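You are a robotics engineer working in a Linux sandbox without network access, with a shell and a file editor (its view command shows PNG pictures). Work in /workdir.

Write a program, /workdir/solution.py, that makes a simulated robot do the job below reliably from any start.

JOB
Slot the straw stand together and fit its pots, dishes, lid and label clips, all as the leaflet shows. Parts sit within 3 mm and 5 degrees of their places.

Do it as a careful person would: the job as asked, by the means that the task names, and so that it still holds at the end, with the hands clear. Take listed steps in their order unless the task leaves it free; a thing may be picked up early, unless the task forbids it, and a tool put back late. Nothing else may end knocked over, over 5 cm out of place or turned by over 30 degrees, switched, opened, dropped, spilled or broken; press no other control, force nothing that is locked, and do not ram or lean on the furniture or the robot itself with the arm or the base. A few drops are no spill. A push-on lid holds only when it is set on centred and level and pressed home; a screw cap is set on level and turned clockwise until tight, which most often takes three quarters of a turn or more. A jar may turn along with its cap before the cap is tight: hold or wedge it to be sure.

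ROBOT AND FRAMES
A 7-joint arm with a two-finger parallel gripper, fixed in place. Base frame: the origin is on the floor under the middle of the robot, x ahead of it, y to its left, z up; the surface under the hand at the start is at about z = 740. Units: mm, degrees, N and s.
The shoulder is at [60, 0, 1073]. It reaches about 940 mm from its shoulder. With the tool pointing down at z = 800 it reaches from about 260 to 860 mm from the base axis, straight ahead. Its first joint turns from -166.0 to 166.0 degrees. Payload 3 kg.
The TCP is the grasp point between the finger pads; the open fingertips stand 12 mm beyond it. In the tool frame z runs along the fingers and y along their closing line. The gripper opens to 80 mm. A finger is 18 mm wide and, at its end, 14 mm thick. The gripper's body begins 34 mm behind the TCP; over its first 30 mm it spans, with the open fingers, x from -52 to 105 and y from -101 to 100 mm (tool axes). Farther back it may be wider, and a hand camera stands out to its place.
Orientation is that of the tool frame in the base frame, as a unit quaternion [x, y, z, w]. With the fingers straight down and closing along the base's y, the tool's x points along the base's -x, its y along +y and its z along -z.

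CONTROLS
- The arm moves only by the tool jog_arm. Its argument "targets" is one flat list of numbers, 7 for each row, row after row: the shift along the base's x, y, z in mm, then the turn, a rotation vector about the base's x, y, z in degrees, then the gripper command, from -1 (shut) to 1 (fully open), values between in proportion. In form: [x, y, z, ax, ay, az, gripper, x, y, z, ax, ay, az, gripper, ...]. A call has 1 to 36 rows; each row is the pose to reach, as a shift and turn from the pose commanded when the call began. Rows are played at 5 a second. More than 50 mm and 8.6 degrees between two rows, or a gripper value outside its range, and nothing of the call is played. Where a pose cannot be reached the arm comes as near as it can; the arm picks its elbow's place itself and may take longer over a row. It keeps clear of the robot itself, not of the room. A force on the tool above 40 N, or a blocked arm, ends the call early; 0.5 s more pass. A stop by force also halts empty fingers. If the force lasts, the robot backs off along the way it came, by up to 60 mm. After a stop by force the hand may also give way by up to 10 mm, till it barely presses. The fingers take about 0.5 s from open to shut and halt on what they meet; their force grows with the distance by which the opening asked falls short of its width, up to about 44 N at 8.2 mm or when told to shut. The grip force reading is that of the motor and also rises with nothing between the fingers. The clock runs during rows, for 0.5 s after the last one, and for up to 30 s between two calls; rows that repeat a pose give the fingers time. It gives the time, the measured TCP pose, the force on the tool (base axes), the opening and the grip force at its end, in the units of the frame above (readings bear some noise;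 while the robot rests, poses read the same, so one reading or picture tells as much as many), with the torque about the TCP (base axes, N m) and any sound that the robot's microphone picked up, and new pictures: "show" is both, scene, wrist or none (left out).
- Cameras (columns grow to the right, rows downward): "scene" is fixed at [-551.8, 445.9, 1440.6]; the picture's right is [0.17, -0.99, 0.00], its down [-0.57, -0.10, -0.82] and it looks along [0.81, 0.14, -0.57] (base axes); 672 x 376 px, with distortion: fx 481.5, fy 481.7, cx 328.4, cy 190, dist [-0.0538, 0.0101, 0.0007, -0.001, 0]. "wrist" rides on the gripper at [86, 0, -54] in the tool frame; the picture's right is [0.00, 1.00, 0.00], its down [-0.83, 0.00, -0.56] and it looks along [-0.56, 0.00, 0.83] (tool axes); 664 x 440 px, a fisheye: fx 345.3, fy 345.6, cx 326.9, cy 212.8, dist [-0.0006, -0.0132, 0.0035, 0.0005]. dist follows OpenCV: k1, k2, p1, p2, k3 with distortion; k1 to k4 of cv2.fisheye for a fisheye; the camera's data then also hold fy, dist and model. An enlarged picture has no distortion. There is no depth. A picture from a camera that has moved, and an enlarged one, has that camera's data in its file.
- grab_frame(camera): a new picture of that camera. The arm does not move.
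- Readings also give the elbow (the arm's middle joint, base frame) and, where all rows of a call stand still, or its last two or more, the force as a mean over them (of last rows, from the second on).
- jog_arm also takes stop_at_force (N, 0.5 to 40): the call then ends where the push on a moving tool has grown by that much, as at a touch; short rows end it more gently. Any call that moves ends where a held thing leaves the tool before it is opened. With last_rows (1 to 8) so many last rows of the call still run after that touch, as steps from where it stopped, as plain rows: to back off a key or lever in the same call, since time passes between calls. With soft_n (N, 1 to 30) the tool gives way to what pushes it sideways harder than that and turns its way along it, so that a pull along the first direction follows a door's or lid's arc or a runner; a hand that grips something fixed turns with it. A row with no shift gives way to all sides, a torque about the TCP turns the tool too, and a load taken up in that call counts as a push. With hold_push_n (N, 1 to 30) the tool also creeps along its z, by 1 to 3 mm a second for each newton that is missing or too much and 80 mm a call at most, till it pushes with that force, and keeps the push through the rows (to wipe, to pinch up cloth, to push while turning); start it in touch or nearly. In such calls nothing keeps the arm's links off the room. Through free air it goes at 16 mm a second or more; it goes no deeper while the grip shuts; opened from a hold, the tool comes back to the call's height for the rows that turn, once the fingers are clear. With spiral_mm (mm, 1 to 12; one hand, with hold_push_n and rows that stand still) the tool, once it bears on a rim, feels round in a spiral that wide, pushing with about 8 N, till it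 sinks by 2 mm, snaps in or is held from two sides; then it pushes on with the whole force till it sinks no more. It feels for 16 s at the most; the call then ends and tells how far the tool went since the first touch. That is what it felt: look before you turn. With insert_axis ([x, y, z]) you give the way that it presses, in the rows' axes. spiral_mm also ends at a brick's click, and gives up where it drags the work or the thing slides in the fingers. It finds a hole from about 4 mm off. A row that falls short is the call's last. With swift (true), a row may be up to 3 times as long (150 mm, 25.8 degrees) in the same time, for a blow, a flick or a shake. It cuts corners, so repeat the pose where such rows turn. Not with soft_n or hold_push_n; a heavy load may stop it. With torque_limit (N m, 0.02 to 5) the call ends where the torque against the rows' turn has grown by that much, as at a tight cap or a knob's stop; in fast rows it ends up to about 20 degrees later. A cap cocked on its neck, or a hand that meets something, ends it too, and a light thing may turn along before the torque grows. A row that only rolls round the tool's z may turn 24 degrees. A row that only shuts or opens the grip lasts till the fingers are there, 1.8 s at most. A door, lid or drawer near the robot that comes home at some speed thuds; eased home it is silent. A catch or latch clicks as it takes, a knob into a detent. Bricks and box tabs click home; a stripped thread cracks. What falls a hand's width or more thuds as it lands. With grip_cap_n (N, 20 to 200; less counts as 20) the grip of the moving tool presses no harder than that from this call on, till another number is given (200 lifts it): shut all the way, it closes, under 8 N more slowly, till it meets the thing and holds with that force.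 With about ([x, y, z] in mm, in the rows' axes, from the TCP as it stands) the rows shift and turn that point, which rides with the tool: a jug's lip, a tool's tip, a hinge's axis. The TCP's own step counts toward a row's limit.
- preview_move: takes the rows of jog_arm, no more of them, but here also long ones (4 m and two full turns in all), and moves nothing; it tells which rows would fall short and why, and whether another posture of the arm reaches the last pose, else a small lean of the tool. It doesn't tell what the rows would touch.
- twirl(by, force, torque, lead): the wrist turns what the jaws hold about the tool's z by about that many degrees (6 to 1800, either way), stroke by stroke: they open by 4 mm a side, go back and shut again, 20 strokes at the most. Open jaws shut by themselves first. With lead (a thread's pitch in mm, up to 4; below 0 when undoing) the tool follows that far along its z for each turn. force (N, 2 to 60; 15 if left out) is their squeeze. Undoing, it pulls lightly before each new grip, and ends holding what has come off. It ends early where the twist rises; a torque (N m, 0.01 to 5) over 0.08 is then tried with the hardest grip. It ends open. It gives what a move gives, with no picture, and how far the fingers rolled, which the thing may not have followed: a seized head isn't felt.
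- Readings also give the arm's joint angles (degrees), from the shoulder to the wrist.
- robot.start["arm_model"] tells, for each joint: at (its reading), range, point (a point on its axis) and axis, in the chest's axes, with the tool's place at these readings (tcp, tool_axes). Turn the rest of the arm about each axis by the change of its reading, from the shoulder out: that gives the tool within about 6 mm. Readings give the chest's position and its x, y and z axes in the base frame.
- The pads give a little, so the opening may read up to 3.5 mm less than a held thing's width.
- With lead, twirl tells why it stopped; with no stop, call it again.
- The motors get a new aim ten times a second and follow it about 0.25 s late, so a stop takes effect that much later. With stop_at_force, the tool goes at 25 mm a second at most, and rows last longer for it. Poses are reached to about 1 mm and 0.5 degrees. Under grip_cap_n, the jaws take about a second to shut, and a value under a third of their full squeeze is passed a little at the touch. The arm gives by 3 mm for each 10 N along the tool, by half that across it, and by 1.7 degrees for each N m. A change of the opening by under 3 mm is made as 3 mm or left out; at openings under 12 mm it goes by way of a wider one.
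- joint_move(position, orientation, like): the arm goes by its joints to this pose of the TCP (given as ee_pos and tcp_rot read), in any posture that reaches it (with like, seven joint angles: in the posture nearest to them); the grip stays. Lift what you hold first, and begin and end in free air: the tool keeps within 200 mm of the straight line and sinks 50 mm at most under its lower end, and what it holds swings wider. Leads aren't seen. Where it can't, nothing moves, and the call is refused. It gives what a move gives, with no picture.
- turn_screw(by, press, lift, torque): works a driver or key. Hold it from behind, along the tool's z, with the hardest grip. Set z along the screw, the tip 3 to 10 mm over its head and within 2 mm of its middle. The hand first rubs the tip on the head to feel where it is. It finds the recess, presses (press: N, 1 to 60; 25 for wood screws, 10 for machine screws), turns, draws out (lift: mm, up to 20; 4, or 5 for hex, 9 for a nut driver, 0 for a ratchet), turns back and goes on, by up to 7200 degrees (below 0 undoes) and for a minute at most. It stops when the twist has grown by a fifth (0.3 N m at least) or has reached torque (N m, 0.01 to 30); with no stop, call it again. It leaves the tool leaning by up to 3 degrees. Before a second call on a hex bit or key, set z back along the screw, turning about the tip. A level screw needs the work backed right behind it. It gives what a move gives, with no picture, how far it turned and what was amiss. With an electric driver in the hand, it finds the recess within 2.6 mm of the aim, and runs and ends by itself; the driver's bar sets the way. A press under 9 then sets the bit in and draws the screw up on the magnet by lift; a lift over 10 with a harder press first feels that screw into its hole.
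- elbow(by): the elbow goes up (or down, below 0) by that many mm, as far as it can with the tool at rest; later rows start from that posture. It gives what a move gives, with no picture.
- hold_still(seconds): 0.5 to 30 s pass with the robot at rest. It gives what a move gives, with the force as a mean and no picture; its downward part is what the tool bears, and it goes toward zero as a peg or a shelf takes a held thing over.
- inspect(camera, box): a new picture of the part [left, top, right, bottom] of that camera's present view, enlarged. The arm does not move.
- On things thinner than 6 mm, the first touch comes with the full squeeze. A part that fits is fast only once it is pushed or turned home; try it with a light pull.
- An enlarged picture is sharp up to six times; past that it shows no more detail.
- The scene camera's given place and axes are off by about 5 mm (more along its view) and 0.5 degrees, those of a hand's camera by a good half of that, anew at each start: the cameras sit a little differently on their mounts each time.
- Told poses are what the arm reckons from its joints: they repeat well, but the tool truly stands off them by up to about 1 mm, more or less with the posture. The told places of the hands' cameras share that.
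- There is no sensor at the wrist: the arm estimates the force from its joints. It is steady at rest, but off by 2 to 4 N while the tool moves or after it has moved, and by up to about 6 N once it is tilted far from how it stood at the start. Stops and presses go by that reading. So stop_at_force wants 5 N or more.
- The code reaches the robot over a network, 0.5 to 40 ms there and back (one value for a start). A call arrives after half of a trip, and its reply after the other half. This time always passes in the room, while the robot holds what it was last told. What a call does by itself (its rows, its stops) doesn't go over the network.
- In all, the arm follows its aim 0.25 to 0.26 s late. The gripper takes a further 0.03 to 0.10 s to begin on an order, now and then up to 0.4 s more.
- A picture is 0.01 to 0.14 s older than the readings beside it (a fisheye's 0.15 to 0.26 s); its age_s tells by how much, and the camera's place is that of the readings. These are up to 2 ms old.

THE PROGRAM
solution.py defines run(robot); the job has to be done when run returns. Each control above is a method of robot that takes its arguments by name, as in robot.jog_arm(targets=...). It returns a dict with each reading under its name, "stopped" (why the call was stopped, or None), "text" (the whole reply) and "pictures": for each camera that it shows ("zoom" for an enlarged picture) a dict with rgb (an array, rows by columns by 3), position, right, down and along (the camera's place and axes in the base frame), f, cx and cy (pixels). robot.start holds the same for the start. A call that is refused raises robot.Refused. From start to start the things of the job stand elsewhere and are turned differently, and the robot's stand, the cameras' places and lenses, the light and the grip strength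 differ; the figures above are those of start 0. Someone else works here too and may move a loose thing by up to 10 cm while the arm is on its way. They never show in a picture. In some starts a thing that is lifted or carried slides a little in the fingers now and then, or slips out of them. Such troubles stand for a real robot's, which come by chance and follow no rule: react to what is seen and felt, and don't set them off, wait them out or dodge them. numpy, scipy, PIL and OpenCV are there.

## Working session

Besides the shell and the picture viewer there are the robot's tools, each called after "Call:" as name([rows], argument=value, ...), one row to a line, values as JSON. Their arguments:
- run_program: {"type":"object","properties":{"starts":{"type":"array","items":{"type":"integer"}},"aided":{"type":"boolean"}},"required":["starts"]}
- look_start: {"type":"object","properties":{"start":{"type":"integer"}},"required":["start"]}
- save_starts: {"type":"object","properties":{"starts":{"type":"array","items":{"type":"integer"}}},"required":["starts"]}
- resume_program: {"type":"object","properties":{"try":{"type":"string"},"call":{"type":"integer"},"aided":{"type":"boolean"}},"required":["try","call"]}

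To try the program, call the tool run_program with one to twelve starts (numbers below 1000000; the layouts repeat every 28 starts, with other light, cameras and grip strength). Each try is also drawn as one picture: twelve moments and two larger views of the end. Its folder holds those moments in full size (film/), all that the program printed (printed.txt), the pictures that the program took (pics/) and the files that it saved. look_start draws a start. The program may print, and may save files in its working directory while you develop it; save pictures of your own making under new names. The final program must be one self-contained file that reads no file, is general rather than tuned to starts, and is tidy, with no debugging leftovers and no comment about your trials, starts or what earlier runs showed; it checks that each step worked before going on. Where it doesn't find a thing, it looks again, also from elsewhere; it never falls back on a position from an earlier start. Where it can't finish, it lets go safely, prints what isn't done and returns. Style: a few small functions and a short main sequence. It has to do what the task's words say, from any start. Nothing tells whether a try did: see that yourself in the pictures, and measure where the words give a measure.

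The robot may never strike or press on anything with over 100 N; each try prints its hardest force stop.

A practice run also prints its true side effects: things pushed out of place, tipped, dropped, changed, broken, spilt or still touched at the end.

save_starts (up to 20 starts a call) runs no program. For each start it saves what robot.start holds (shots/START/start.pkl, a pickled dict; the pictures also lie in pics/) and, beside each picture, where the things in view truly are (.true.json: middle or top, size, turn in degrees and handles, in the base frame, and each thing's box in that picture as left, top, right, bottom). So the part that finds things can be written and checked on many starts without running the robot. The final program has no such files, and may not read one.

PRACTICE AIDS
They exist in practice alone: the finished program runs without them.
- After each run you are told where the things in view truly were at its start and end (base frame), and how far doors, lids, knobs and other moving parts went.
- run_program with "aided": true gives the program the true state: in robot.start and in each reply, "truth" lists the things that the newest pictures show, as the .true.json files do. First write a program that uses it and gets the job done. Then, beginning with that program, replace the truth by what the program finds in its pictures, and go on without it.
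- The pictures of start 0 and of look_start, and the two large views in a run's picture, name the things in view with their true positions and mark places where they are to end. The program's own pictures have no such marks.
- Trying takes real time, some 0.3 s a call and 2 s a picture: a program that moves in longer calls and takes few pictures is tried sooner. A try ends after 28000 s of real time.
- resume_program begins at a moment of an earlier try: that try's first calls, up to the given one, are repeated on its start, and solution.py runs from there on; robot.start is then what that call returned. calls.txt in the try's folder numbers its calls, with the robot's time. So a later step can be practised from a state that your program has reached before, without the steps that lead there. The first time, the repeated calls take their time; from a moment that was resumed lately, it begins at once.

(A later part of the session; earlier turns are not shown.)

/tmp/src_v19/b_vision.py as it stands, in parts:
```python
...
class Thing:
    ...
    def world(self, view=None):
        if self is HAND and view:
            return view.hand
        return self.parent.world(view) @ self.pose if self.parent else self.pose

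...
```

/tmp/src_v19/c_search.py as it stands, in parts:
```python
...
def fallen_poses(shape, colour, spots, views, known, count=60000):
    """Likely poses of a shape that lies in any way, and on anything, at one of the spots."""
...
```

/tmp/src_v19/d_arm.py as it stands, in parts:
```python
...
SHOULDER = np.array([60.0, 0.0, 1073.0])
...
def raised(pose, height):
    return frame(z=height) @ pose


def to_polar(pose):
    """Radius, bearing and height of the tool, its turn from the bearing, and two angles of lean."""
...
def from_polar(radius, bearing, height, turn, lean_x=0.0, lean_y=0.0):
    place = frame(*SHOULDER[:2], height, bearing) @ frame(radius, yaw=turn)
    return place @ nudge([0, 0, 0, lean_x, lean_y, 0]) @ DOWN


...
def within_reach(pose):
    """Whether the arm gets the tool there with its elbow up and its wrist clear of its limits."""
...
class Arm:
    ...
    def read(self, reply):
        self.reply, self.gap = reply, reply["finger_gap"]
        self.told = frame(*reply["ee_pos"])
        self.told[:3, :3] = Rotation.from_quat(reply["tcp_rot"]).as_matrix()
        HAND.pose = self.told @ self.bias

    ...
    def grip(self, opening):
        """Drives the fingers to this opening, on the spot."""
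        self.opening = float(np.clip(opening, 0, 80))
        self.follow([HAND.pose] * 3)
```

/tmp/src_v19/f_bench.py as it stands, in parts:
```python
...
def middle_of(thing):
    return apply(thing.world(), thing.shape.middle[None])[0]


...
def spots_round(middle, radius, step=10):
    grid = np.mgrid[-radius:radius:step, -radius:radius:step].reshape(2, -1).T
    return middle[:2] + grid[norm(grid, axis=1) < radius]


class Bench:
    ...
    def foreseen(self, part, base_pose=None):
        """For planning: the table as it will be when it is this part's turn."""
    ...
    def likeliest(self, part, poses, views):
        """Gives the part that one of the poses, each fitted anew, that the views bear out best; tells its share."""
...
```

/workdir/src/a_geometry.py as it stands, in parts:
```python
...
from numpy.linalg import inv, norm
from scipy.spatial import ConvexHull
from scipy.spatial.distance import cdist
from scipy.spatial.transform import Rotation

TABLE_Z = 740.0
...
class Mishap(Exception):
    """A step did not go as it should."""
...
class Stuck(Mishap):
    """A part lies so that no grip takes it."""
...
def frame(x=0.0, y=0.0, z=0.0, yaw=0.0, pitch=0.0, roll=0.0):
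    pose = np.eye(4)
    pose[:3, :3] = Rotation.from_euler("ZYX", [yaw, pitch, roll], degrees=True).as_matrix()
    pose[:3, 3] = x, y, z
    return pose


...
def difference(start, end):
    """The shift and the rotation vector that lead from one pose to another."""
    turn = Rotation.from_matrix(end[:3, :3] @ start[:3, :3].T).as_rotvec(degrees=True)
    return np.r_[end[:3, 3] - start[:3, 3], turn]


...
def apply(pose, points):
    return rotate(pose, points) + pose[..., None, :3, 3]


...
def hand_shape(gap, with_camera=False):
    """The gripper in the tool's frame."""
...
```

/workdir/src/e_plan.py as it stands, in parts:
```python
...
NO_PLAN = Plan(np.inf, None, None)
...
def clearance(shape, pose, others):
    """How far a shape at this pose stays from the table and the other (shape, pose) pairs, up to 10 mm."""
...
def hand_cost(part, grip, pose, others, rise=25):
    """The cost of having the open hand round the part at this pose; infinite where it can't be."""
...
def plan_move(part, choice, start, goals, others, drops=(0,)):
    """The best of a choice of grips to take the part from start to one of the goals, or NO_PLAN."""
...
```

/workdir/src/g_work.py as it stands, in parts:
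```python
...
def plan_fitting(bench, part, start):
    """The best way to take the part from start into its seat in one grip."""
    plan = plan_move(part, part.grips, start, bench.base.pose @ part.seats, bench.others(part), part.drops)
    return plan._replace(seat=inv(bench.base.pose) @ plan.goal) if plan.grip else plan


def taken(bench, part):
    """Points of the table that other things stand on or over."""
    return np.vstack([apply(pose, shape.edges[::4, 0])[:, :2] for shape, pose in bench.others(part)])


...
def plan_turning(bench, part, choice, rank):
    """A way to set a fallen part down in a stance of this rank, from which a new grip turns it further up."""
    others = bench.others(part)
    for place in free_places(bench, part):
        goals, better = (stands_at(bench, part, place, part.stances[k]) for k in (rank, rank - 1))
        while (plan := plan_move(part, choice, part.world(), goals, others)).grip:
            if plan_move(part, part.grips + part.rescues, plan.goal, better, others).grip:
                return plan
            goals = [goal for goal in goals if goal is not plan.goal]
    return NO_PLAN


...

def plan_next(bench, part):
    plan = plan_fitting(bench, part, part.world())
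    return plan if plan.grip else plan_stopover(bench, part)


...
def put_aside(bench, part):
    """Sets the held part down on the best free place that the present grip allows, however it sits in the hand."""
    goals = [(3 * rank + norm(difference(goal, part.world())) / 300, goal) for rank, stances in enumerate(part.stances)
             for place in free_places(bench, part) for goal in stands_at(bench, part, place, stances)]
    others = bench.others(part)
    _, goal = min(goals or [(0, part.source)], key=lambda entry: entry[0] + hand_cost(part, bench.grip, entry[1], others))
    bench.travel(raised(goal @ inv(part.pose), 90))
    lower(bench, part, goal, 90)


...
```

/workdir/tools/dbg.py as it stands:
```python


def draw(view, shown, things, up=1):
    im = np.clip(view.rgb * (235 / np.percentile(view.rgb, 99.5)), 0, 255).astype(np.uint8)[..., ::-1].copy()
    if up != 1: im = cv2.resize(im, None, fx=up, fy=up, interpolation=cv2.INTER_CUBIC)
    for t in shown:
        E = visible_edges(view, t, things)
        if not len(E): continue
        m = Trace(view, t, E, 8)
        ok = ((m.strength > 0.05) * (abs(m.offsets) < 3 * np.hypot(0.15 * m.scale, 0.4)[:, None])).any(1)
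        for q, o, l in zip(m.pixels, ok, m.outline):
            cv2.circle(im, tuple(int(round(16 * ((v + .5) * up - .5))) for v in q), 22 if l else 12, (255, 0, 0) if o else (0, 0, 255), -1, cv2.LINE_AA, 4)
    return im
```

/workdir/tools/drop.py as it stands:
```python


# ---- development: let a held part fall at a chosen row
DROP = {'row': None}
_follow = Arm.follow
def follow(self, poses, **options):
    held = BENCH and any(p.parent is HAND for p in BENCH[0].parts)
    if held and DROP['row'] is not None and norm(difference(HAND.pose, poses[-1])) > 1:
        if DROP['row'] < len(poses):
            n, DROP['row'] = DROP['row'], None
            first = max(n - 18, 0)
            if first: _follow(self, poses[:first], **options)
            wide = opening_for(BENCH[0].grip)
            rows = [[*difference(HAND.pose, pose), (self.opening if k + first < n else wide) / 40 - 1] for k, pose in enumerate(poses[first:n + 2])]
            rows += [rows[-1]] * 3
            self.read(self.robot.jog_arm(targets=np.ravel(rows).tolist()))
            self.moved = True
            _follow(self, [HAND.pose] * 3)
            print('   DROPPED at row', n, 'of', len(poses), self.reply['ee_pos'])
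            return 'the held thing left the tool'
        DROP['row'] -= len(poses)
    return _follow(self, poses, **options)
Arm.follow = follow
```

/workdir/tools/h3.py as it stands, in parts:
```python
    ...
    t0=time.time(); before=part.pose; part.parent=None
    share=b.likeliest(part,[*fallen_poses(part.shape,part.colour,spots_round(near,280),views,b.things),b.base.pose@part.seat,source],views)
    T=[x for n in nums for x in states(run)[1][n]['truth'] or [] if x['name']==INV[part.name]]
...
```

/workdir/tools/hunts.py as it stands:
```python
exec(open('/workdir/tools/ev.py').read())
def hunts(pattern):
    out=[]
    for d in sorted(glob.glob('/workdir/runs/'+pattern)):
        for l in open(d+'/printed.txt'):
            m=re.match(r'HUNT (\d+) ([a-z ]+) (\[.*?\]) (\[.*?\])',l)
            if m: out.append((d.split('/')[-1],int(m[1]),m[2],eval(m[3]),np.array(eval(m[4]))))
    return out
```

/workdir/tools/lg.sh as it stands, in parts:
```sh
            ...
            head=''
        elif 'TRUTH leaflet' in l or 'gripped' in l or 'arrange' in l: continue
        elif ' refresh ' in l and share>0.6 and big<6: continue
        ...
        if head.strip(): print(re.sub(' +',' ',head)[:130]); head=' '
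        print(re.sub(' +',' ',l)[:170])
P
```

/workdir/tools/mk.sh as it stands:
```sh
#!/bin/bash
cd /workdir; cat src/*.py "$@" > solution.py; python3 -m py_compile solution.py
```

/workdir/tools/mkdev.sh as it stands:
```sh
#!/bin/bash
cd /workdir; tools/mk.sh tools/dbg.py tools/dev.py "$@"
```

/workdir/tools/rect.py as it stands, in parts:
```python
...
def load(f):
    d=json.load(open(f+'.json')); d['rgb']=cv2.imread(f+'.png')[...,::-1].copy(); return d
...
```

View /tmp/scenes.png

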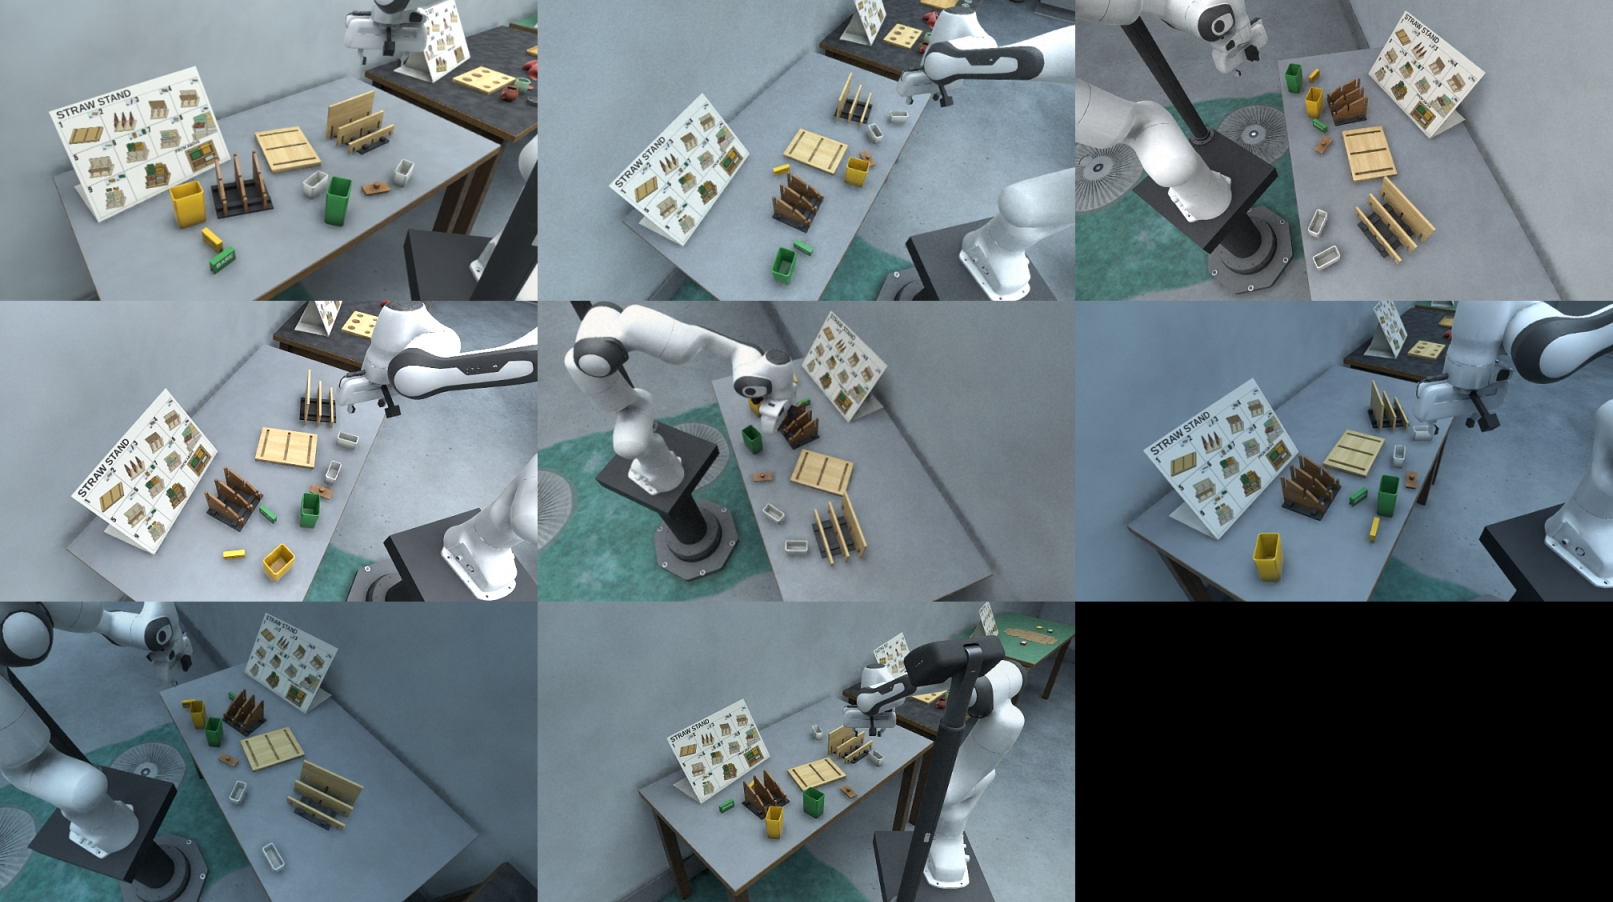

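```bash
cd /workdir && python3 - <<'P'
s=open('src/g_work.py').read()
a=s.index('def taken(bench, part):'); b=s.index('def plan_next(bench, part):')
s=s[:a]+'''def roominess(bench, part, pose, shifts):
    """How much room the part at this pose has after each of the shifts, less a cost for an awkward reach."""
    taken = KDTree(np.vstack([apply(place, shape.edges[::2, 0])[:, :2] for shape, place in bench.others(part)]))
    points = np.unique(np.round(apply(pose, part.shape.edges[:, 0])[:, :2] / 8), axis=0) * 8
    room = taken.query(points + shifts[:, None], distance_upper_bound=70)[0].min(1)
    middles = apply(pose, part.shape.middle[None])[:, :2] + shifts
    inside = np.array([cv2.pointPolygonTest(bench.area, middle, True) for middle in middles])
    return np.minimum(room, 70) - abs(norm(middles - SHOULDER[:2], axis=1) - 580) / 6 - 500 * (inside < 10)


def free_poses(bench, part, stances):
    """Roomy poses on the table for the part in these stances, turned any way; the best come first."""
    spots = np.array([spot for spot in spots_round(SHOULDER, 780, 20) if cv2.pointPolygonTest(bench.area, spot, True) > 10])
    found = []
    for pose in (frame(z=TABLE_Z, yaw=yaw) @ stance for stance in stances for yaw in range(0, 360, 30)):
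        merit = roominess(bench, part, pose, spots)
        for _ in range(3):
            spot = spots[merit.argmax()]
            found.append((merit.max(), frame(*spot) @ pose))
            merit -= 200 * (norm(spots - spot, axis=1) < 80)
    found.sort(key=lambda entry: -entry[0])
    return [pose for _, pose in found if clearance(part.shape, raised(pose, 9), bench.others(part)) > 8]


def plan_upright(bench, part, choice):
    """The best way to stand the part upright where it is easy to take on."""
    goals, best = free_poses(bench, part, part.stances[0]), NO_PLAN
    with bench.foreseen(part):
        onward = [min(plan_fitting(bench, part, goal).cost, 100) + k / 10 for k, goal in enumerate(goals)]
    for most in (min(onward, default=0) + slack for slack in (0.5, 2, 5, 20, 200)):
        if most < best.cost:
            handy = [goal for goal, cost in zip(goals, onward) if cost <= most]
            plan = plan_move(part, choice, part.world(), handy, bench.others(part))
            best = min(best, plan._replace(cost=plan.cost + most), key=lambda plan: plan.cost)
    return best


def plan_turning(bench, part, choice, rank):
    """A way to set a fallen part down in a stance of this rank, from which a new grip turns it further up."""
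    others = bench.others(part)
    goals, better = (free_poses(bench, part, part.stances[k]) for k in (rank, rank - 1))
    while (plan := plan_move(part, choice, part.world(), goals, others)).grip:
        if plan_move(part, part.grips + part.rescues, plan.goal, better, others).grip:
            break
        goals = [goal for goal in goals if goal is not plan.goal]
    return plan


def plan_stopover(bench, part):
    """The best way to set the part down so that it is easier to take on."""
    start, others, choice = part.world(), bench.others(part), []
    for some in part.grips, part.rescues:
        choice += [grip for grip in some if hand_cost(part, grip, start, others) < np.inf]
        if choice and (plan := plan_upright(bench, part, choice)).grip:
            return plan
    for rank in range(1, len(part.stances)):
        if (plan := plan_turning(bench, part, choice, rank)).grip:
            return plan
    raise Stuck("the hand can't get at it")


def plan_drag(bench, part):
    """Where to lay the fingertips on a part, and the shift that best slides it to more room."""
    pose, others = part.world(), bench.others(part)
    shifts = spots_round(np.zeros(2), 140, 20)
    shifts = shifts[norm(shifts, axis=1) > 30]
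    ways = [[frame(*shift * share) for share in np.arange(1, 0, -15 / norm(shift))] for shift in shifts]
    bumps = np.array([sum(clearance(part.shape, raised(step @ pose, 4), others) < 0 for step in way) for way in ways])
    costs = 15 * bumps + norm(shifts, axis=1) / 10 - roominess(bench, part, pose, shifts)
    options = [(cost + 20 * abs(along), way, along) for cost, way in zip(costs, ways) for along in (0, 0.35, -0.35, 0.7, -0.7)]
    for (cost, way, along), turn in product(sorted(options, key=lambda entry: entry[0]), range(-60, 151, 15)):
        spot = middle_of(part) + along * part.shape.radius * pose[:3, 0] + (0, 0, 16)
        tools = [step @ from_polar(*to_polar(frame(*spot))[:3], turn) for step in [frame(), *way]]
        if cost < 100 and all(within_reach(tool) and clearance(hand_shape(0, True), tool, others) > 2 for tool in tools):
            return tools[0], way[0]
    raise Mishap("it can't be slid free")


'''+s[b:]
old=s[s.index('    goals = [(3 * rank'):s.index('    others = bench.others(part)\n    _, goal = min(goals or')]
s=s.replace(old,'''    goals = [(3 * rank + k / 10 + norm(difference(goal, part.world())) / 300, goal)
             for rank, stances in enumerate(part.stances) for k, goal in enumerate(free_poses(bench, part, stances))]
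''')
open('src/g_work.py','w').write(s)
s=open('src/a_geometry.py').read()
s=s.replace('from scipy.spatial import ConvexHull\nfrom scipy.spatial.distance import cdist\n','from scipy.spatial import ConvexHull, KDTree\n')
open('src/a_geometry.py','w').write(s)
s=open('tools/h3.py').read()
s=s.replace('''    share=b.likeliest(part,[*fallen_poses(part.shape,part.colour,spots_round(near,280),views,b.things),b.base.pose@part.seat,source],views)''','''    import os; f=f'/tmp/found{k}.npy'; share=1
    if not os.path.exists(f):
        share=b.likeliest(part,[*fallen_poses(part.shape,part.colour,spots_round(near,280),views,b.things),b.base.pose@part.seat,source],views); np.save(f,part.pose)
    part.pose=np.load(f)''')
open('tools/h3.py','w').write(s)
P
grep -n cdist src/*.py; export OMP_NUM_THREADS=1; (timeout 550 python3 tools/h3.py '[0,10,18,26,5,11,12,17,22,23]' & timeout 550 python3 tools/h3.py '[37,43,54,55,31,32,33,47,53,59,42,48]'; wait) | sort -n
```

```text
0 low board tilt 90 share 1.00 err 1,1 0s: | z0.0 c18 w36 45>45 11s | z1.0 c23 w8 30>60 10s | fit c6 w8 0>0 0s
5 tall board tilt 95 share 0.90 err 2,-0 10s: | z0.0 c21 w74 23>45 1s | fit c7 w8 65>25 0s
10 medium board tilt 70 share 1.00 err 2,0 0s: | z0.0 c22 w65 25>60 3s | z1.0 c14 w8 45>45 3s | fit c0 w8 0>0 0s
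11 panel tilt 0 share 0.82 err 3,2 9s: | fit c0 w8 6>5 0s
12 tall board tilt 0 share 0.96 err 2,0 12s: | fit c0 w8 0>0 0s
17 panel tilt 8 share 0.86 err 2,0 11s: | fit c0 w8 13>5 0s
18 low board tilt 72 share 1.00 err 1,0 0s: STUCK 2s drag [60.  0.] 1s | z0.0 c16 w36 0>0 10s | z0.0 c15 w36 45>45 9s | z1.0 c23 w8 30>60 15s | fit c6 w8 0>0 0s
22 panel tilt 95 share 0.91 err 1,-0 9s: | z0.0 c13 w8 25>30 1s | z1.0 c18 w8 30>60 1s | fit c0 w8 5>5 0s
23 tall board tilt 80 share 0.93 err 1,-0 11s: | z0.0 c21 w74 38>45 1s | z1.0 c17 w8 30>60 1s | fit c0 w8 0>0 0s
26 medium board tilt 111 share 1.00 err 3,6 0s: STUCK 2s drag [-40.   0.] 0s STUCK 2s drag [-40.   0.] 0s | z0.0 c17 w66 0>0 24s | z0.0 c15 w66 45>45 24s | z1.0 c25 w8 40>50 25s
31 low board tilt 48 share 0.94 err 1,0 10s: | z0.0 c15 w36 58>45 5s | z1.0 c10 w8 65>25 2s | fit c2 w8 0>0 0s
32 panel tilt 0 share 0.86 err 1,0 11s: | fit c4 w8 0>0 0s
33 tall board tilt 0 share 0.97 err 1,0 12s: | fit c0 w8 0>0 0s
37 medium board tilt 81 share 1.00 err 1,-0 0s: STUCK 2s drag [-40. -40.] 0s STUCK 2s drag [20. 40.] 0s STUCK 2s drag [-20. -40.] 0s STUCK 2s drag [20. 40.] 0s STUCK 2s drag [-20. -40.] 0s
42 low board tilt 43 share 0.95 err 1,-0 9s: | z0.0 c18 w35 46>60 6s | z1.0 c19 w8 30>60 3s | fit c2 w8 0>0 0s
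43 medium board tilt 96 share 1.00 err 1,1 0s: STUCK 29s drag [-40.  20.] 0s STUCK 28s drag [-40.  20.] 0s | z0.0 c14 w66 39>45 27s | z1.0 c27 w8 40>50 29s | fit c10 w8 0>0 1s
47 low board tilt 86 share 0.84 err 1,3 11s: | z0.0 c22 w36 23>60 3s | z1.0 c14 w8 55>35 2s | fit c2 w8 0>0 0s
48 medium board tilt 39 share 0.96 err 2,-0 10s: | z0.0 c22 w65 49>60 36s | z1.0 c24 w8 45>45 36s | fit c10 w8 0>0 1s
53 low board tilt 0 share 0.96 err 2,0 10s: | fit c2 w8 0>0 0s
54 panel tilt 88 share 1.00 err 3,-1 0s: STUCK 3s drag [40. 20.] 0s | z0.0 c15 w76 4>0 3s | z0.0 c21 w46 30>60 1s | z1.0 c17 w8 30>60 1s | fit c0 w8 5>5 0s
55 tall board tilt 90 share 1.00 err 2,1 0s: STUCK 2s drag [-80. -40.] 0s | z0.0 c21 w74 45>45 1s | z1.0 c14 w8 45>45 1s | fit c0 w8 0>0 0s
59 panel tilt 0 share 0.88 err 2,1 10s: | fit c0 w8 5>5 0s
```

```bash
cd /workdir && python3 - <<'P'
s=open('src/g_work.py').read()
a=s.index('def plan_drag(bench, part):'); b=s.index('def plan_next(bench, part):')
s=s[:a]+'''def drag_ways(bench, part):
    """Ways to slide the part, as shifts from the end back to the start, that bump least and best free it."""
    pose, others = part.world(), bench.others(part)
    shifts = np.array([shift for shift in spots_round(np.zeros(2), 180, 20) if norm(shift) > 30])
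    ways = [[frame(*shift * share) for share in np.linspace(1, 0, int(norm(shift) / 15) + 1)] for shift in shifts]
    bumps = np.array([sum(clearance(part.shape, raised(step @ pose, 4), others) < 0 for step in way[:-1]) for way in ways])
    costs = 12 * bumps + norm(shifts, axis=1) / 10 - roominess(bench, part, pose, shifts)
    leaning = [grip for grip in part.rescues if 0.5 < -(pose @ grip.pose)[2, 2] < 0.9]
    trials = sorted(leaning, key=lambda grip: grip.cost)[:300:3]
    for k in np.argsort(costs)[:60]:
        costs[k] -= 60 * any(hand_cost(part, grip, ways[k][0] @ pose, others) < np.inf for grip in trials)
    return [ways[k] for k in np.argsort(costs) if costs[k] < 150]


def plan_drag(bench, part):
    """Where to lay the fingertips on a part, and the shift by which to slide it."""
    others = bench.others(part)
    for way, along, turn in product(drag_ways(bench, part), (0, 0.35, -0.35, 0.7, -0.7), range(-60, 151, 15)):
        spot = middle_of(part) + along * part.shape.radius * part.world()[:3, 0] + (0, 0, 16)
        tools = way @ from_polar(*to_polar(frame(*spot))[:3], turn)
        if all(within_reach(tool) and clearance(hand_shape(0, True), tool, others) > 2 for tool in tools[::-1]):
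            return tools[-1], way[0]
    raise Mishap("it can't be slid free")


'''+s[b:]
open('src/g_work.py','w').write(s)
P
export OMP_NUM_THREADS=1; (timeout 550 python3 tools/h3.py '[18,26,55]' & timeout 550 python3 tools/h3.py '[37,43,54]'; wait) | sort -n
```

```text
18 low board tilt 72 share 1.00 err 1,0 0s: STUCK 2s drag [60.  0.] 2s | z0.0 c16 w36 0>0 10s | z0.0 c15 w36 45>45 10s | z1.0 c23 w8 30>60 17s | fit c6 w8 0>0 0s
26 medium board tilt 111 share 1.00 err 3,6 0s: STUCK 2s drag [-40.   0.] 2s STUCK 2s drag [-40.   0.] 2s | z0.0 c17 w66 0>0 28s | z0.0 c15 w66 45>45 26s | z1.0 c25 w8 40>50 22s
37 medium board tilt 81 share 1.00 err 1,-0 0s: STUCK 2s drag [-40. -40.] 2s STUCK 2s drag [20. 40.] 2s STUCK 2s drag [-20. -40.] 2s STUCK 2s drag [20. 40.] 2s STUCK 2s drag [-20. -40.] 2s
43 medium board tilt 96 share 1.00 err 1,1 0s: STUCK 31s drag [-40.  20.] 2s STUCK 31s drag [-40.  20.] 2s | z0.0 c14 w66 39>45 30s | z1.0 c27 w8 40>50 26s | fit c10 w8 0>0 1s
54 panel tilt 88 share 1.00 err 3,-1 0s: STUCK 2s drag [40. 20.] 1s | z0.0 c15 w76 4>0 2s | z0.0 c21 w46 30>60 1s | z1.0 c17 w8 30>60 1s | fit c0 w8 5>5 0s
55 tall board tilt 90 share 1.00 err 2,1 0s: STUCK 2s drag [-80. -40.] 1s | z0.0 c21 w74 45>45 1s | z1.0 c14 w8 45>45 1s | fit c0 w8 0>0 0s
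```

```bash
cd /workdir && cat > tools/x6.py <<'P'


# ---- development: force drops on the first carry of some parts
_install, SEEN_PARTS = install, set()
def install(bench, part):
    i = bench.parts.index(part)
    if part not in SEEN_PARTS:
        SEEN_PARTS.add(part)
        rng = np.random.default_rng(int(abs(bench.arm.robot.start['pictures']['scene']['position'][0]) * 10) + i + SALT)
        if i in WHICH and rng.random() < CHANCE:
            DROP['row'] = int(rng.integers(5, 24))
    if i > LAST: raise KeyboardInterrupt
    _install(bench, part); DROP['row'] = None
_run6 = _run
def _run(robot):
    try: _run6(robot)
    except KeyboardInterrupt: print('FINISHED TEST')
P
cat > /tmp/cfg.py <<'P'
WHICH, CHANCE, SALT, LAST = (1, 3, 4, 5), 0.6, 0, 5
P
python3 - <<'P'
s=open('/workdir/tools/lg.sh').read()
s=s.replace("        elif 'TRUTH leaflet'","        elif l.strip().startswith('pose ') or l.startswith('real '): continue\n        elif 'TRUTH leaflet'")
s=s.replace("print(re.sub(' +',' ',l)[:170])","print(re.sub(' +',' ',re.sub(r' j \\[.*?\\]|; the commanded.*?one|stopped in row ','',l))[:150])")
open('/workdir/tools/lg.sh','w').write(s)
P
tools/mkdev.sh tools/drop.py tools/x6.py /tmp/cfg.py
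```

```text
(no output)
```

Call:
run_program(starts=[58,59,60,61,62,64], aided=true)

```text
start 58: the program ran to its end; ended at 666 s after 321 calls; force stops 0; side effects: none; picture: runs/020_start58/film.png
truly, at the start (base frame, mm): stand base middle [434.0, 364.0, 749.0], turned -49.0 degrees; cross panel middle [311.0, 667.0, 798.0], turned -40.0 degrees; low slotted board middle [649.0, 154.0, 766.0], turned -47.0 degrees; cross panel middle [351.0, 634.0, 798.0], turned -40.0 degrees; medium slotted board middle [687.0, 190.0, 781.0], turned -47.0 degrees; cross panel middle [390.0, 600.0, 798.0], turned -40.0 degrees; tall slotted board middle [725.0, 226.0, 808.0], turned -47.0 degrees; green straw pot middle [306.0, 298.0, 790.0], turned 153.0 degrees; sugar dish middle [682.0, 471.0, 763.0], turned -63.0 degrees; green label clip middle [506.0, 533.0, 757.0], turned -7.0 degrees; yellow straw pot middle [241.0, 505.0, 790.0], turned 179.0 degrees; sugar dish middle [637.0, 46.0, 763.0], turned 66.0 degrees; yellow label clip middle [169.0, 782.0, 757.0], turned 68.0 degrees; dish lid middle [565.0, 139.0, 754.0], turned 151.0 degrees; board rest middle [687.0, 190.0, 751.0], turned -47.0 degrees
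truly, at the end (base frame, mm): stand base middle [428.0, 358.0, 749.0], turned -50.0 degrees; cross panel middle [429.0, 358.0, 798.0], turned 130.0 degrees; low slotted board middle [470.0, 393.0, 776.0], turned 130.0 degrees; cross panel middle [483.0, 294.0, 798.0], turned 130.0 degrees; medium slotted board middle [435.0, 363.0, 791.0], turned -50.0 degrees; cross panel middle [374.0, 422.0, 798.0], turned 130.0 degrees; tall slotted board middle [387.0, 323.0, 818.0], turned 130.0 degrees; green straw pot middle [306.0, 298.0, 790.0], turned 153.0 degrees; sugar dish middle [682.0, 471.0, 763.0], turned -63.0 degrees; green label clip middle [506.0, 533.0, 757.0], turned -7.0 degrees; yellow straw pot middle [241.0, 505.0, 790.0], turned 179.0 degrees; sugar dish middle [637.0, 46.0, 763.0], turned 66.0 degrees; yellow label clip middle [169.0, 782.0, 757.0], turned 68.0 degrees; dish lid middle [565.0, 139.0, 754.0], turned 151.0 degrees; panel rest middle [351.0, 634.0, 751.0], turned 50.0 degrees; board rest middle [687.0, 190.0, 751.0], turned -47.0 degrees

start 59: the program ran to its end; ended at 588 s after 300 calls; force stops 0; side effects: none; picture: runs/020_start59/film.png
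truly, at the start (base frame, mm): stand base middle [577.0, 435.0, 749.0], turned 52.0 degrees; cross panel middle [305.0, 586.0, 798.0], turned -38.0 degrees; low slotted board middle [750.0, 162.0, 766.0], turned -33.0 degrees; cross panel middle [346.0, 554.0, 798.0], turned -38.0 degrees; medium slotted board middle [778.0, 205.0, 781.0], turned -33.0 degrees; cross panel middle [388.0, 522.0, 798.0], turned -38.0 degrees; tall slotted board middle [806.0, 249.0, 808.0], turned -33.0 degrees; green straw pot middle [140.0, 639.0, 790.0], turned -29.0 degrees; sugar dish middle [674.0, 38.0, 763.0], turned -103.0 degrees; green label clip middle [196.0, 571.0, 757.0], turned 48.0 degrees; yellow straw pot middle [414.0, 327.0, 790.0], turned 59.0 degrees; sugar dish middle [601.0, 177.0, 763.0], turned -176.0 degrees; yellow label clip middle [506.0, 586.0, 757.0], turned -80.0 degrees; dish lid middle [495.0, 245.0, 754.0], turned 6.0 degrees; panel rest middle [346.0, 554.0, 751.0], turned 52.0 degrees
truly, at the end (base frame, mm): stand base middle [573.0, 437.0, 749.0], turned 51.0 degrees; cross panel middle [573.0, 437.0, 798.0], turned 51.0 degrees; low slotted board middle [616.0, 403.0, 776.0], turned -129.0 degrees; cross panel middle [521.0, 371.0, 798.0], turned 51.0 degrees; medium slotted board middle [580.0, 432.0, 791.0], turned -129.0 degrees; cross panel middle [626.0, 502.0, 798.0], turned 51.0 degrees; tall slotted board middle [531.0, 471.0, 818.0], turned 51.0 degrees; green straw pot middle [140.0, 639.0, 790.0], turned -29.0 degrees; sugar dish middle [674.0, 38.0, 763.0], turned -103.0 degrees; green label clip middle [196.0, 571.0, 757.0], turned 48.0 degrees; yellow straw pot middle [407.0, 310.0, 790.0], turned 57.0 degrees; sugar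 dish middle [601.0, 177.0, 763.0], turned -176.0 degrees; dish lid middle [495.0, 245.0, 754.0], turned 6.0 degrees; board rest middle [778.0, 205.0, 751.0], turned -32.0 degrees; panel rest middle [346.0, 554.0, 751.0], turned 52.0 degrees

start 60: the program ran to its end; ended at 543 s after 280 calls; force stops 0; side effects: none; picture: runs/020_start60/film.png
truly, at the start (base frame, mm): stand base middle [534.0, 453.0, 749.0], turned -92.0 degrees; cross panel middle [291.0, 646.0, 798.0], turned -43.0 degrees; low slotted board middle [719.0, 241.0, 766.0], turned -61.0 degrees; cross panel middle [329.0, 610.0, 798.0], turned -43.0 degrees; medium slotted board middle [765.0, 266.0, 781.0], turned -61.0 degrees; cross panel middle [367.0, 575.0, 798.0], turned -43.0 degrees; tall slotted board middle [810.0, 291.0, 808.0], turned -61.0 degrees; green straw pot middle [187.0, 666.0, 790.0], turned -28.0 degrees; sugar dish middle [477.0, 241.0, 763.0], turned -174.0 degrees; green label clip middle [282.0, 497.0, 757.0], turned -63.0 degrees; yellow straw pot middle [380.0, 342.0, 790.0], turned -142.0 degrees; sugar dish middle [674.0, 80.0, 763.0], turned 37.0 degrees; yellow label clip middle [290.0, 384.0, 757.0], turned -72.0 degrees; dish lid middle [616.0, 177.0, 754.0], turned -9.0 degrees; board rest middle [765.0, 266.0, 751.0], turned -61.0 degrees
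truly, at the end (base frame, mm): stand base middle [530.0, 454.0, 749.0], turned -92.0 degrees; cross panel middle [530.0, 455.0, 798.0], turned -92.0 degrees; low slotted board middle [476.0, 457.0, 776.0], turned 88.0 degrees; cross panel middle [533.0, 539.0, 798.0], turned -92.0 degrees; medium slotted board middle [522.0, 455.0, 791.0], turned -92.0 degrees; cross panel middle [527.0, 371.0, 798.0], turned -92.0 degrees; tall slotted board middle [584.0, 453.0, 818.0], turned 88.0 degrees; green straw pot middle [187.0, 666.0, 790.0], turned -28.0 degrees; sugar dish middle [477.0, 241.0, 763.0], turned -174.0 degrees; green label clip middle [282.0, 497.0, 757.0], turned -63.0 degrees; yellow straw pot middle [380.0, 342.0, 790.0], turned -142.0 degrees; sugar dish middle [674.0, 80.0, 763.0], turned 37.0 degrees; yellow label clip middle [290.0, 384.0, 757.0], turned -72.0 degrees; dish lid middle [616.0, 177.0, 754.0], turned -9.0 degrees; panel rest middle [330.0, 610.0, 751.0], turned 47.0 degrees; board rest middle [767.0, 265.0, 751.0], turned -60.0 degrees

start 61: the program ran to its end; ended at 441 s after 250 calls; force stops 0; side effects: none; picture: runs/020_start61/film.png
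truly, at the start (base frame, mm): stand base middle [411.0, 448.0, 749.0], turned -47.0 degrees; cross panel middle [190.0, 624.0, 798.0], turned -43.0 degrees; low slotted board middle [585.0, 194.0, 766.0], turned -20.0 degrees; cross panel middle [228.0, 589.0, 798.0], turned -43.0 degrees; medium slotted board middle [603.0, 243.0, 781.0], turned -20.0 degrees; cross panel middle [266.0, 554.0, 798.0], turned -43.0 degrees; tall slotted board middle [621.0, 292.0, 808.0], turned -20.0 degrees; green straw pot middle [-24.0, 576.0, 790.0], turned 111.0 degrees; sugar dish middle [417.0, 125.0, 763.0], turned 101.0 degrees; green label clip middle [196.0, 448.0, 757.0], turned 175.0 degrees; yellow straw pot middle [131.0, 508.0, 790.0], turned 108.0 degrees; sugar dish middle [498.0, 54.0, 763.0], turned 61.0 degrees; yellow label clip middle [13.0, 665.0, 757.0], turned -87.0 degrees; dish lid middle [255.0, 386.0, 754.0], turned 91.0 degrees; board rest middle [603.0, 243.0, 751.0], turned -20.0 degrees
truly, at the end (base frame, mm): stand base middle [408.0, 445.0, 749.0], turned -47.0 degrees; cross panel middle [408.0, 445.0, 798.0], turned 133.0 degrees; low slotted board middle [447.0, 483.0, 776.0], turned -47.0 degrees; cross panel middle [465.0, 384.0, 798.0], turned 133.0 degrees; medium slotted board middle [414.0, 451.0, 791.0], turned -47.0 degrees; cross panel middle [350.0, 507.0, 798.0], turned 133.0 degrees; tall slotted board middle [368.0, 409.0, 818.0], turned -47.0 degrees; green straw pot middle [-24.0, 576.0, 790.0], turned 111.0 degrees; sugar dish middle [417.0, 125.0, 763.0], turned 101.0 degrees; green label clip middle [196.0, 448.0, 757.0], turned 175.0 degrees; yellow straw pot middle [131.0, 508.0, 790.0], turned 108.0 degrees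; sugar dish middle [498.0, 54.0, 763.0], turned 61.0 degrees; yellow label clip middle [13.0, 665.0, 757.0], turned -87.0 degrees; dish lid middle [255.0, 386.0, 754.0], turned 91.0 degrees; panel rest middle [228.0, 589.0, 751.0], turned 47.0 degrees; board rest middle [603.0, 243.0, 751.0], turned -20.0 degrees

start 62: the program ran to its end; ended at 717 s after 382 calls; force stops 0; side effects: none; picture: runs/020_start62/film.png
truly, at the start (base frame, mm): stand base middle [552.0, 358.0, 749.0], turned 140.0 degrees; cross panel middle [416.0, 633.0, 798.0], turned -58.0 degrees; low slotted board middle [757.0, 211.0, 766.0], turned -29.0 degrees; cross panel middle [444.0, 589.0, 798.0], turned -58.0 degrees; medium slotted board middle [783.0, 256.0, 781.0], turned -29.0 degrees; cross panel middle [471.0, 545.0, 798.0], turned -58.0 degrees; tall slotted board middle [809.0, 301.0, 808.0], turned -29.0 degrees; green straw pot middle [178.0, 623.0, 790.0], turned -160.0 degrees; sugar dish middle [431.0, 267.0, 763.0], turned 54.0 degrees; green label clip middle [250.0, 724.0, 757.0], turned -146.0 degrees; yellow straw pot middle [305.0, 466.0, 790.0], turned -101.0 degrees; sugar dish middle [697.0, 114.0, 763.0], turned -149.0 degrees; yellow label clip middle [321.0, 763.0, 757.0], turned -91.0 degrees; dish lid middle [362.0, 340.0, 754.0], turned -131.0 degrees
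truly, at the end (base frame, mm): stand base middle [549.0, 355.0, 749.0], turned 139.0 degrees; cross panel middle [550.0, 356.0, 798.0], turned -41.0 degrees; low slotted board middle [515.0, 314.0, 776.0], turned -41.0 degrees; cross panel middle [486.0, 410.0, 798.0], turned -41.0 degrees; medium slotted board middle [545.0, 349.0, 791.0], turned -41.0 degrees; cross panel middle [614.0, 301.0, 798.0], turned -41.0 degrees; tall slotted board middle [585.0, 396.0, 818.0], turned -41.0 degrees; green straw pot middle [178.0, 623.0, 790.0], turned -160.0 degrees; sugar dish middle [431.0, 267.0, 763.0], turned 54.0 degrees; yellow straw pot middle [305.0, 466.0, 790.0], turned -101.0 degrees; sugar dish middle [697.0, 114.0, 763.0], turned -149.0 degrees; yellow label clip middle [321.0, 763.0, 757.0], turned -91.0 degrees; dish lid middle [362.0, 340.0, 754.0], turned -131.0 degrees; board rest middle [783.0, 256.0, 751.0], turned -29.0 degrees; panel rest middle [444.0, 588.0, 751.0], turned 31.0 degrees

start 64: the program ran to its end; ended at 651 s after 308 calls; force stops 0; side effects: none; picture: runs/020_start64/film.png
truly, at the start (base frame, mm): stand base middle [577.0, 420.0, 749.0], turned 64.0 degrees; cross panel middle [363.0, 695.0, 798.0], turned -45.0 degrees; low slotted board middle [718.0, 182.0, 766.0], turned -22.0 degrees; cross panel middle [400.0, 658.0, 798.0], turned -45.0 degrees; medium slotted board middle [737.0, 230.0, 781.0], turned -22.0 degrees; cross panel middle [437.0, 621.0, 798.0], turned -45.0 degrees; tall slotted board middle [757.0, 278.0, 808.0], turned -22.0 degrees; green straw pot middle [290.0, 445.0, 790.0], turned 157.0 degrees; sugar dish middle [414.0, 307.0, 763.0], turned 139.0 degrees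; green label clip middle [329.0, 566.0, 757.0], turned -149.0 degrees; yellow straw pot middle [162.0, 585.0, 790.0], turned -65.0 degrees; sugar dish middle [534.0, 196.0, 763.0], turned 53.0 degrees; yellow label clip middle [230.0, 697.0, 757.0], turned 80.0 degrees; dish lid middle [365.0, 368.0, 754.0], turned -130.0 degrees
truly, at the end (base frame, mm): stand base middle [570.0, 423.0, 749.0], turned 63.0 degrees; cross panel middle [570.0, 422.0, 798.0], turned 63.0 degrees; low slotted board middle [618.0, 397.0, 776.0], turned -117.0 degrees; cross panel middle [531.0, 348.0, 798.0], turned 63.0 degrees; medium slotted board middle [577.0, 419.0, 791.0], turned -117.0 degrees; cross panel middle [608.0, 497.0, 798.0], turned 63.0 degrees; tall slotted board middle [522.0, 447.0, 818.0], turned 63.0 degrees; green straw pot middle [290.0, 445.0, 790.0], turned 157.0 degrees; sugar dish middle [414.0, 307.0, 763.0], turned 139.0 degrees; green label clip middle [329.0, 566.0, 757.0], turned -149.0 degrees; yellow straw pot middle [162.0, 585.0, 790.0], turned -65.0 degrees; sugar dish middle [492.0, 253.0, 763.0], turned 54.0 degrees; yellow label clip middle [230.0, 697.0, 757.0], turned 80.0 degrees; dish lid middle [365.0, 368.0, 754.0], turned -130.0 degrees; board rest middle [737.0, 228.0, 751.0], turned -22.0 degrees; panel rest middle [400.0, 659.0, 751.0], turned 45.0 degrees
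```

```bash
cd /workdir; tools/lg.sh '020_*' | grep -v "EVENT.*thud\|^ refresh\|^ TRUTH" | cut -c1-130
```

```text
----- 020_start58
 == panel fit 0.3 8 [18. 0. 66.] 0 [730. 69. 814. 161. -0. 5.] [503. 44. 814. -3. 0. 5.]
 EVENT call 48 t=121 4: the held thing left the tool [] [322.4, 680.4, 949.7] gap 0.0
panel: 4: the held thing left the tool
 22 located panel 0.95 [277.1 698.49 757.64 108.31] t=174
 == panel stopover 0.0 20.0 46 [-61. -16. 23.] 0 [668. 74. 779. 154. 19. 31.] [664. 78. 868. 72. -0. -60.]
 25 in hand panel 0.90 [-1.47 -0.87 3.8 0.14 -2.77 -0.18] t=199
 == panel stopover 1.0 19.5 8 [-34. 0. 42.] 0 [686. 79. 841. 161. -0. -30.] [705. 83. 782. 97. -0. 60.]
 == panel fit 0.3 8 [18. 0. 66.] 0 [715. 65. 814. 165. 0. 5.] [503. 35. 814. 6. -0. 5.]
 38 in hand panel 0.95 [-1.76 0.03 -0.17 -0.08 -0.58 0.02] t=299
 == panel fit 0.3 8 [18. 0. 66.] 0 [703. 61. 814. 169. 0. 5.] [511. 54. 814. -13. -0. 5.]
 43 in hand panel 0.97 [-1.86 -0.29 -0.24 0.03 -0.58 -0.27] t=338
 == medium board fit 10.0 8 [40. 0. 63.] 26 [674. 14. 811. 119. -0. 0.] [525. 49. 821. -98. 0. -0.]
 DROPPED at row 2 of 33 [713.9, 161.5, 966.9]
medium board: the held thing left the tool
 search board rest [0.22] [698. 17. 740.] -90
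 60 located medium board 0.96 [669.54 161.23 780.08 63.73] t=465
 == medium board stopover 0.0 15.7 66 [22. -9. 33.] 0 [624. 17. 788. -72. -27. 28.] [635. 29. 820. -89. -0. -60.]
 == medium board stopover 1.0 28.4 8 [-70. 0. 62.] 0 [607. 28. 912. 1. 0. -30.] [640. 30. 802. -90. -0. 60.]
 65 measured medium board 1.00 [ 2.12 1.14 -0.13 0.03 0.02 0.12] t=568
 == low board fit 5.8 8 [-40. 0. 36.] 0 [590. 18. 784. -66. -0. 0.] [565. 40. 794. 90. 0. 0.]
 76 checked low board 0.88 [-0.15 0.23 0.56 3.03 0.17 0.1 ] t=666
FINISHED TEST
----- 020_start59
 == panel fit 0.3 8 [18. 0. 66.] 0 [642. 62. 814. 170. -0. 5.] [588. 40. 814. -78. -0. 5.]
 DROPPED at row 18 of 45 [418.8, 508.4, 963.2]
panel: the held thing left the tool
 27 located panel 0.96 [501.2 434. 761.77 90.09] t=220
panel: the hand can't get at it
 touched [ 0.3 0.8 0.7 -0. -0.3 0.1] [ 0. -60.] F [-0.4, -1.9, -0.9] gap 0.0 11:
 dragged [-0. 2.8 0.5 0.2 -0. 0.2] F [-1.2, 2.4, 6.0] gap 0.0
 search yellow pot [0.63] [465. 42. 740.] -174
 35 located panel 0.95 [500.34 375.72 761.87 89.67] t=284
 == panel stopover 0.0 16.7 45 [-65. 9. 20.] 0 [597. 34. 770. -43. 11. 44.] [538. 51. 872. -71. 0. -45.]
 == tall board fit 0.0 8 [-40. 0. 94.] 0 [760. 21. 842. -53. -0. 0.] [626. 45. 852. 7. 0. 0.]
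 DROPPED at row 2 of 22 [772.3, 270.3, 967.2]
tall board: the held thing left the tool
 58 located tall board 0.99 [786.32 267.25 813.88 9.21] t=481
 == low board fit 5.8 8 [40. 0. 36.] 0 [737. 11. 784. 137. 0. -0.] [648. 35. 794. 16. 0. 0.]
FINISHED TEST
----- 020_start60
 == panel fit 0.3 8 [18. 0. 66.] 0 [670. 61. 814. 165. 0. 5.] [611. 37. 814. 142. 0. 5.]
 lowered [-4.64 0.25 7.57 -0.18 -2.05 0.03] F [-0.9, 0.3, 2.9] gap 8.1 14:
 pressed [-1.34 -0.05 2.68 -0.3 -1.01 0.37] F [-0.7, 0.2, 0.7] gap 8.1 7:
 28 in hand panel 0.97 [-6.2 0.44 -1.99 -0.03 -4.98 -0.37] t=222
 == medium board fit 10.0 8 [40. 0. 63.] 26 [760. 18. 811. 101. 0. 0.] [620. 42. 821. 46. 0. 0.]
 DROPPED at row 1 of 4 [521.4, 414.3, 892.7]
medium board: the held thing left the tool
 47 located medium board 0.98 [522.04 454.62 791.09 0.04] t=355
 == low board fit 5.8 8 [40. 0. 36.] 0 [709. 17. 784. 101. 0. 0.] [588. 45. 794. 43. -0. -0.]
 DROPPED at row 2 of 17 [738.0, 206.3, 938.6]
low board: the held thing left the tool
 58 located low board 0.99 [767.9 241.74 765.95 90.18] t=434
 == low board stopover 0.0 18.6 36 [ 22. -13. 18.] 0 [755. 17. 779. 107. 0. 30.] [597. 27. 820. 123. -0. -60.]
 == low board stopover 1.0 17.3 8 [-40. 0. 28.] 0 [599. 29. 882. 31. -0. 55.] [506. 18. 768. 72. 0. -35.]
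 == low board fit 5.8 8 [-40. 0. 36.] 0 [506. 18. 776. 72. -0. 0.] [588. 45. 794. 43. -0. -0.]
FINISHED TEST
----- 020_start61
 search green clip [0.37] [469. 73. 740.] -57
 == panel fit 2.3 8 [24. 0. 79.] 0 [634. 73. 827. 154. -0. -5.] [536. 43. 827. -0. 0. -5.]
 DROPPED at row 3 of 32 [244.2, 606.3, 979.8]
panel: the held thing left the tool
 28 located panel 0.96 [221.64 581.75 797.85 0.09] t=205
 == tall board fit 0.0 8 [40. 0. 94.] 0 [660. 25. 842. 135. -0. 0.] [506. 48. 852. 85. 0. 0.]
 DROPPED at row 7 of 15 [551.3, 328.0, 967.5]
tall board: the held thing left the tool
 search board rest [0.2] [530. 28. 740.] -76
 48 located tall board 0.99 [532.39 288.77 803. 49.64] t=341
 == medium board fit 10.0 8 [40. 0. 63.] 26 [624. 21. 811. 138. -0. 0.] [568. 48. 821. 85. -0. -0.]
 lowered [ 0.49 -0.39 30.38 0.37 -0.07 0.01] F [-1.4, -3.4, 8.0] gap 7.7
 pressed [-0.11 0.72 23.39 -0.67 0.13 -0.25] F [0.8, -1.2, 6.2] gap 7.7
 == low board fit 5.8 8 [40. 0. 36.] 0 [591. 18. 784. 142. -0. 0.] [614. 48. 794. 86. 0. 0.]
FINISHED TEST
----- 020_start62
 == panel fit 0.3 8 [18. 0. 66.] 0 [720. 56. 814. 155. 0. 5.] [610. 44. 814. 185. 0. 5.]
 20 in hand panel 0.99 [-1.69 0.29 -0.44 -0.14 -0.56 0.45] t=155
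 DROPPED at row 4 of 7 [497.3, 423.2, 835.3]
panel: the held thing left the tool
 set down [ 1.01 -0.32 25.84 0.2 0.2 0.2 ] F [2.0, -0.3, 1.7] gap 7.0 21:
 28 located panel 1.00 [561.46 160.02 789.45 0.06] t=214
 == panel fit 0.3 8 [18. 0. 66.] 0 [544. 17. 805. 163. 0. 5.] [611. 44. 814. 185. 0. 5.]
panel: 14: the held thing left the tool
 38 located panel 0.99 [493.67 437.61 807.49 0.14] t=272
 == panel fit 3.0 8 [12. 0. 66.] 0 [628. 45. 824. 11. -0. -0.] [604. 44. 814. 5. -0. 0.]
 41 in hand panel 1.00 [-0.17 0.42 24.78 0.24 0.56 0.19] t=290
 == medium board fit 10.9 8 [40. 0. 66.] 26 [795. 17. 814. 133. -0. 5.] [607. 32. 824. 107. -0. 5.]
 lowered [ 0.22 -0.36 30.23 0.23 -0.16 -0.01] F [1.5, 0.8, -1.3] gap 7.4 18:
 pressed [ 0.32 -0.26 26.43 0.23 -0.16 -0.01] F [1.0, 0.6, -0.5] gap 7.4
 == low board fit 5.8 8 [40. 0. 36.] 0 [757. 15. 784. 136. -0. 0.] [564. 31. 793. 109. -0. 0.]
 DROPPED at row 12 of 15 [544.9, 288.0, 939.1]
low board: the held thing left the tool
 68 located low board 0.83 [549.75 248.48 786.32 138.24] t=473
 == low board stopover 0.0 17.6 35 [97. -9. 15.] 0 [560. 36. 822. 52. -40. 19.] [549. 72. 939. 118. 0. -45.]
 70 measured low board 0.85 [-0.19 3.72 -1.01 -0.02 0.01 0.04] t=495
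 71 in hand low board 0.89 [ 2.2 -0.36 2.57 -0.65 -0.71 0.33] t=512
 == low board stopover 1.0 27.6 8 [70. 0. 32.] 0 [532. 72. 912. 30. -0. -30.] [564. 7. 772. -97. 0. 60.]
 == low board fit 5.8 8 [40. 0. 36.] 0 [568. 10. 776. 80. -0. -0.] [564. 31. 793. 109. -0. -0.]
 lowered [-0.02 0.9 35.33 0.13 0.05 0.16] F [0.4, -0.5, 0.2] gap 7.0 6:
 80 in hand low board 0.92 [-11.07 0.57 -0.81 -0.99 -0.62 0.05] t=606
 lowered [ 0.95 -0.48 35.33 0.17 0.14 0.21] F [1.5, 0.1, -0.4] gap 7.0 6:
 lowered [-0.79 -0.11 34.75 0.03 0.33 -0.14] F [0.5, -0.1, 1.1] gap 7.0 7:
low board: it does not go in
 90 located low board 0.99 [567.85 177.17 757.85 0.1 ] t=681
 == low board fit 5.8 8 [-40. 0. 36.] 0 [500. 21. 776. -21. 0. -0.] [543. 39. 794. -79. 0. 0.]
FINISHED TEST
----- 020_start64
 == tall board fit 0.0 8 [40. 0. 94.] 0 [781. 20. 842. 138. -0. 0.] [606. 43. 852. 21. 0. 0.]
 DROPPED at row 1 of 23 [794.5, 262.2, 966.3]
tall board: the held thing left the tool
 search board rest [0.24] [689. 15. 740.] 110
 37 located tall board 0.98 [743.62 241.12 804.23 42.4 ] t=315
 == low board fit 5.7 8 [40. 0. 36.] 0 [714. 13. 784. 144. 0. 0.] [652. 34. 794. 30. 0. -0.]
 DROPPED at row 16 of 24 [618.6, 312.6, 939.2]
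low board: the held thing left the tool
 57 located low board 0.85 [644.74 322.72 743.72 90.27] t=461
 == low board stopover 0.0 17.6 36 [ 95. -12. 18.] 0 [588. 24. 755. 36. 0. 0.] [663. 70. 756. 170. -0. 0.]
 == low board stopover 0.0 19.2 36 [ 93. -13. 18.] 0 [661. 70. 757. -10. 0. 30.] [599. 54. 935. -84. 0. -60.]
 search dish [0.31] [503. 30. 740.] -175
 == low board stopover 1.0 21.7 8 [70. 0. 32.] 0 [613. 53. 912. 187. -0. -45.] [567. 9. 772. -99. 0. 45.]
 == low board fit 5.8 8 [40. 0. 36.] 0 [574. 12. 776. 78. -0. 0.] [653. 34. 794. 30. 0. -0.]
FINISHED TEST
```

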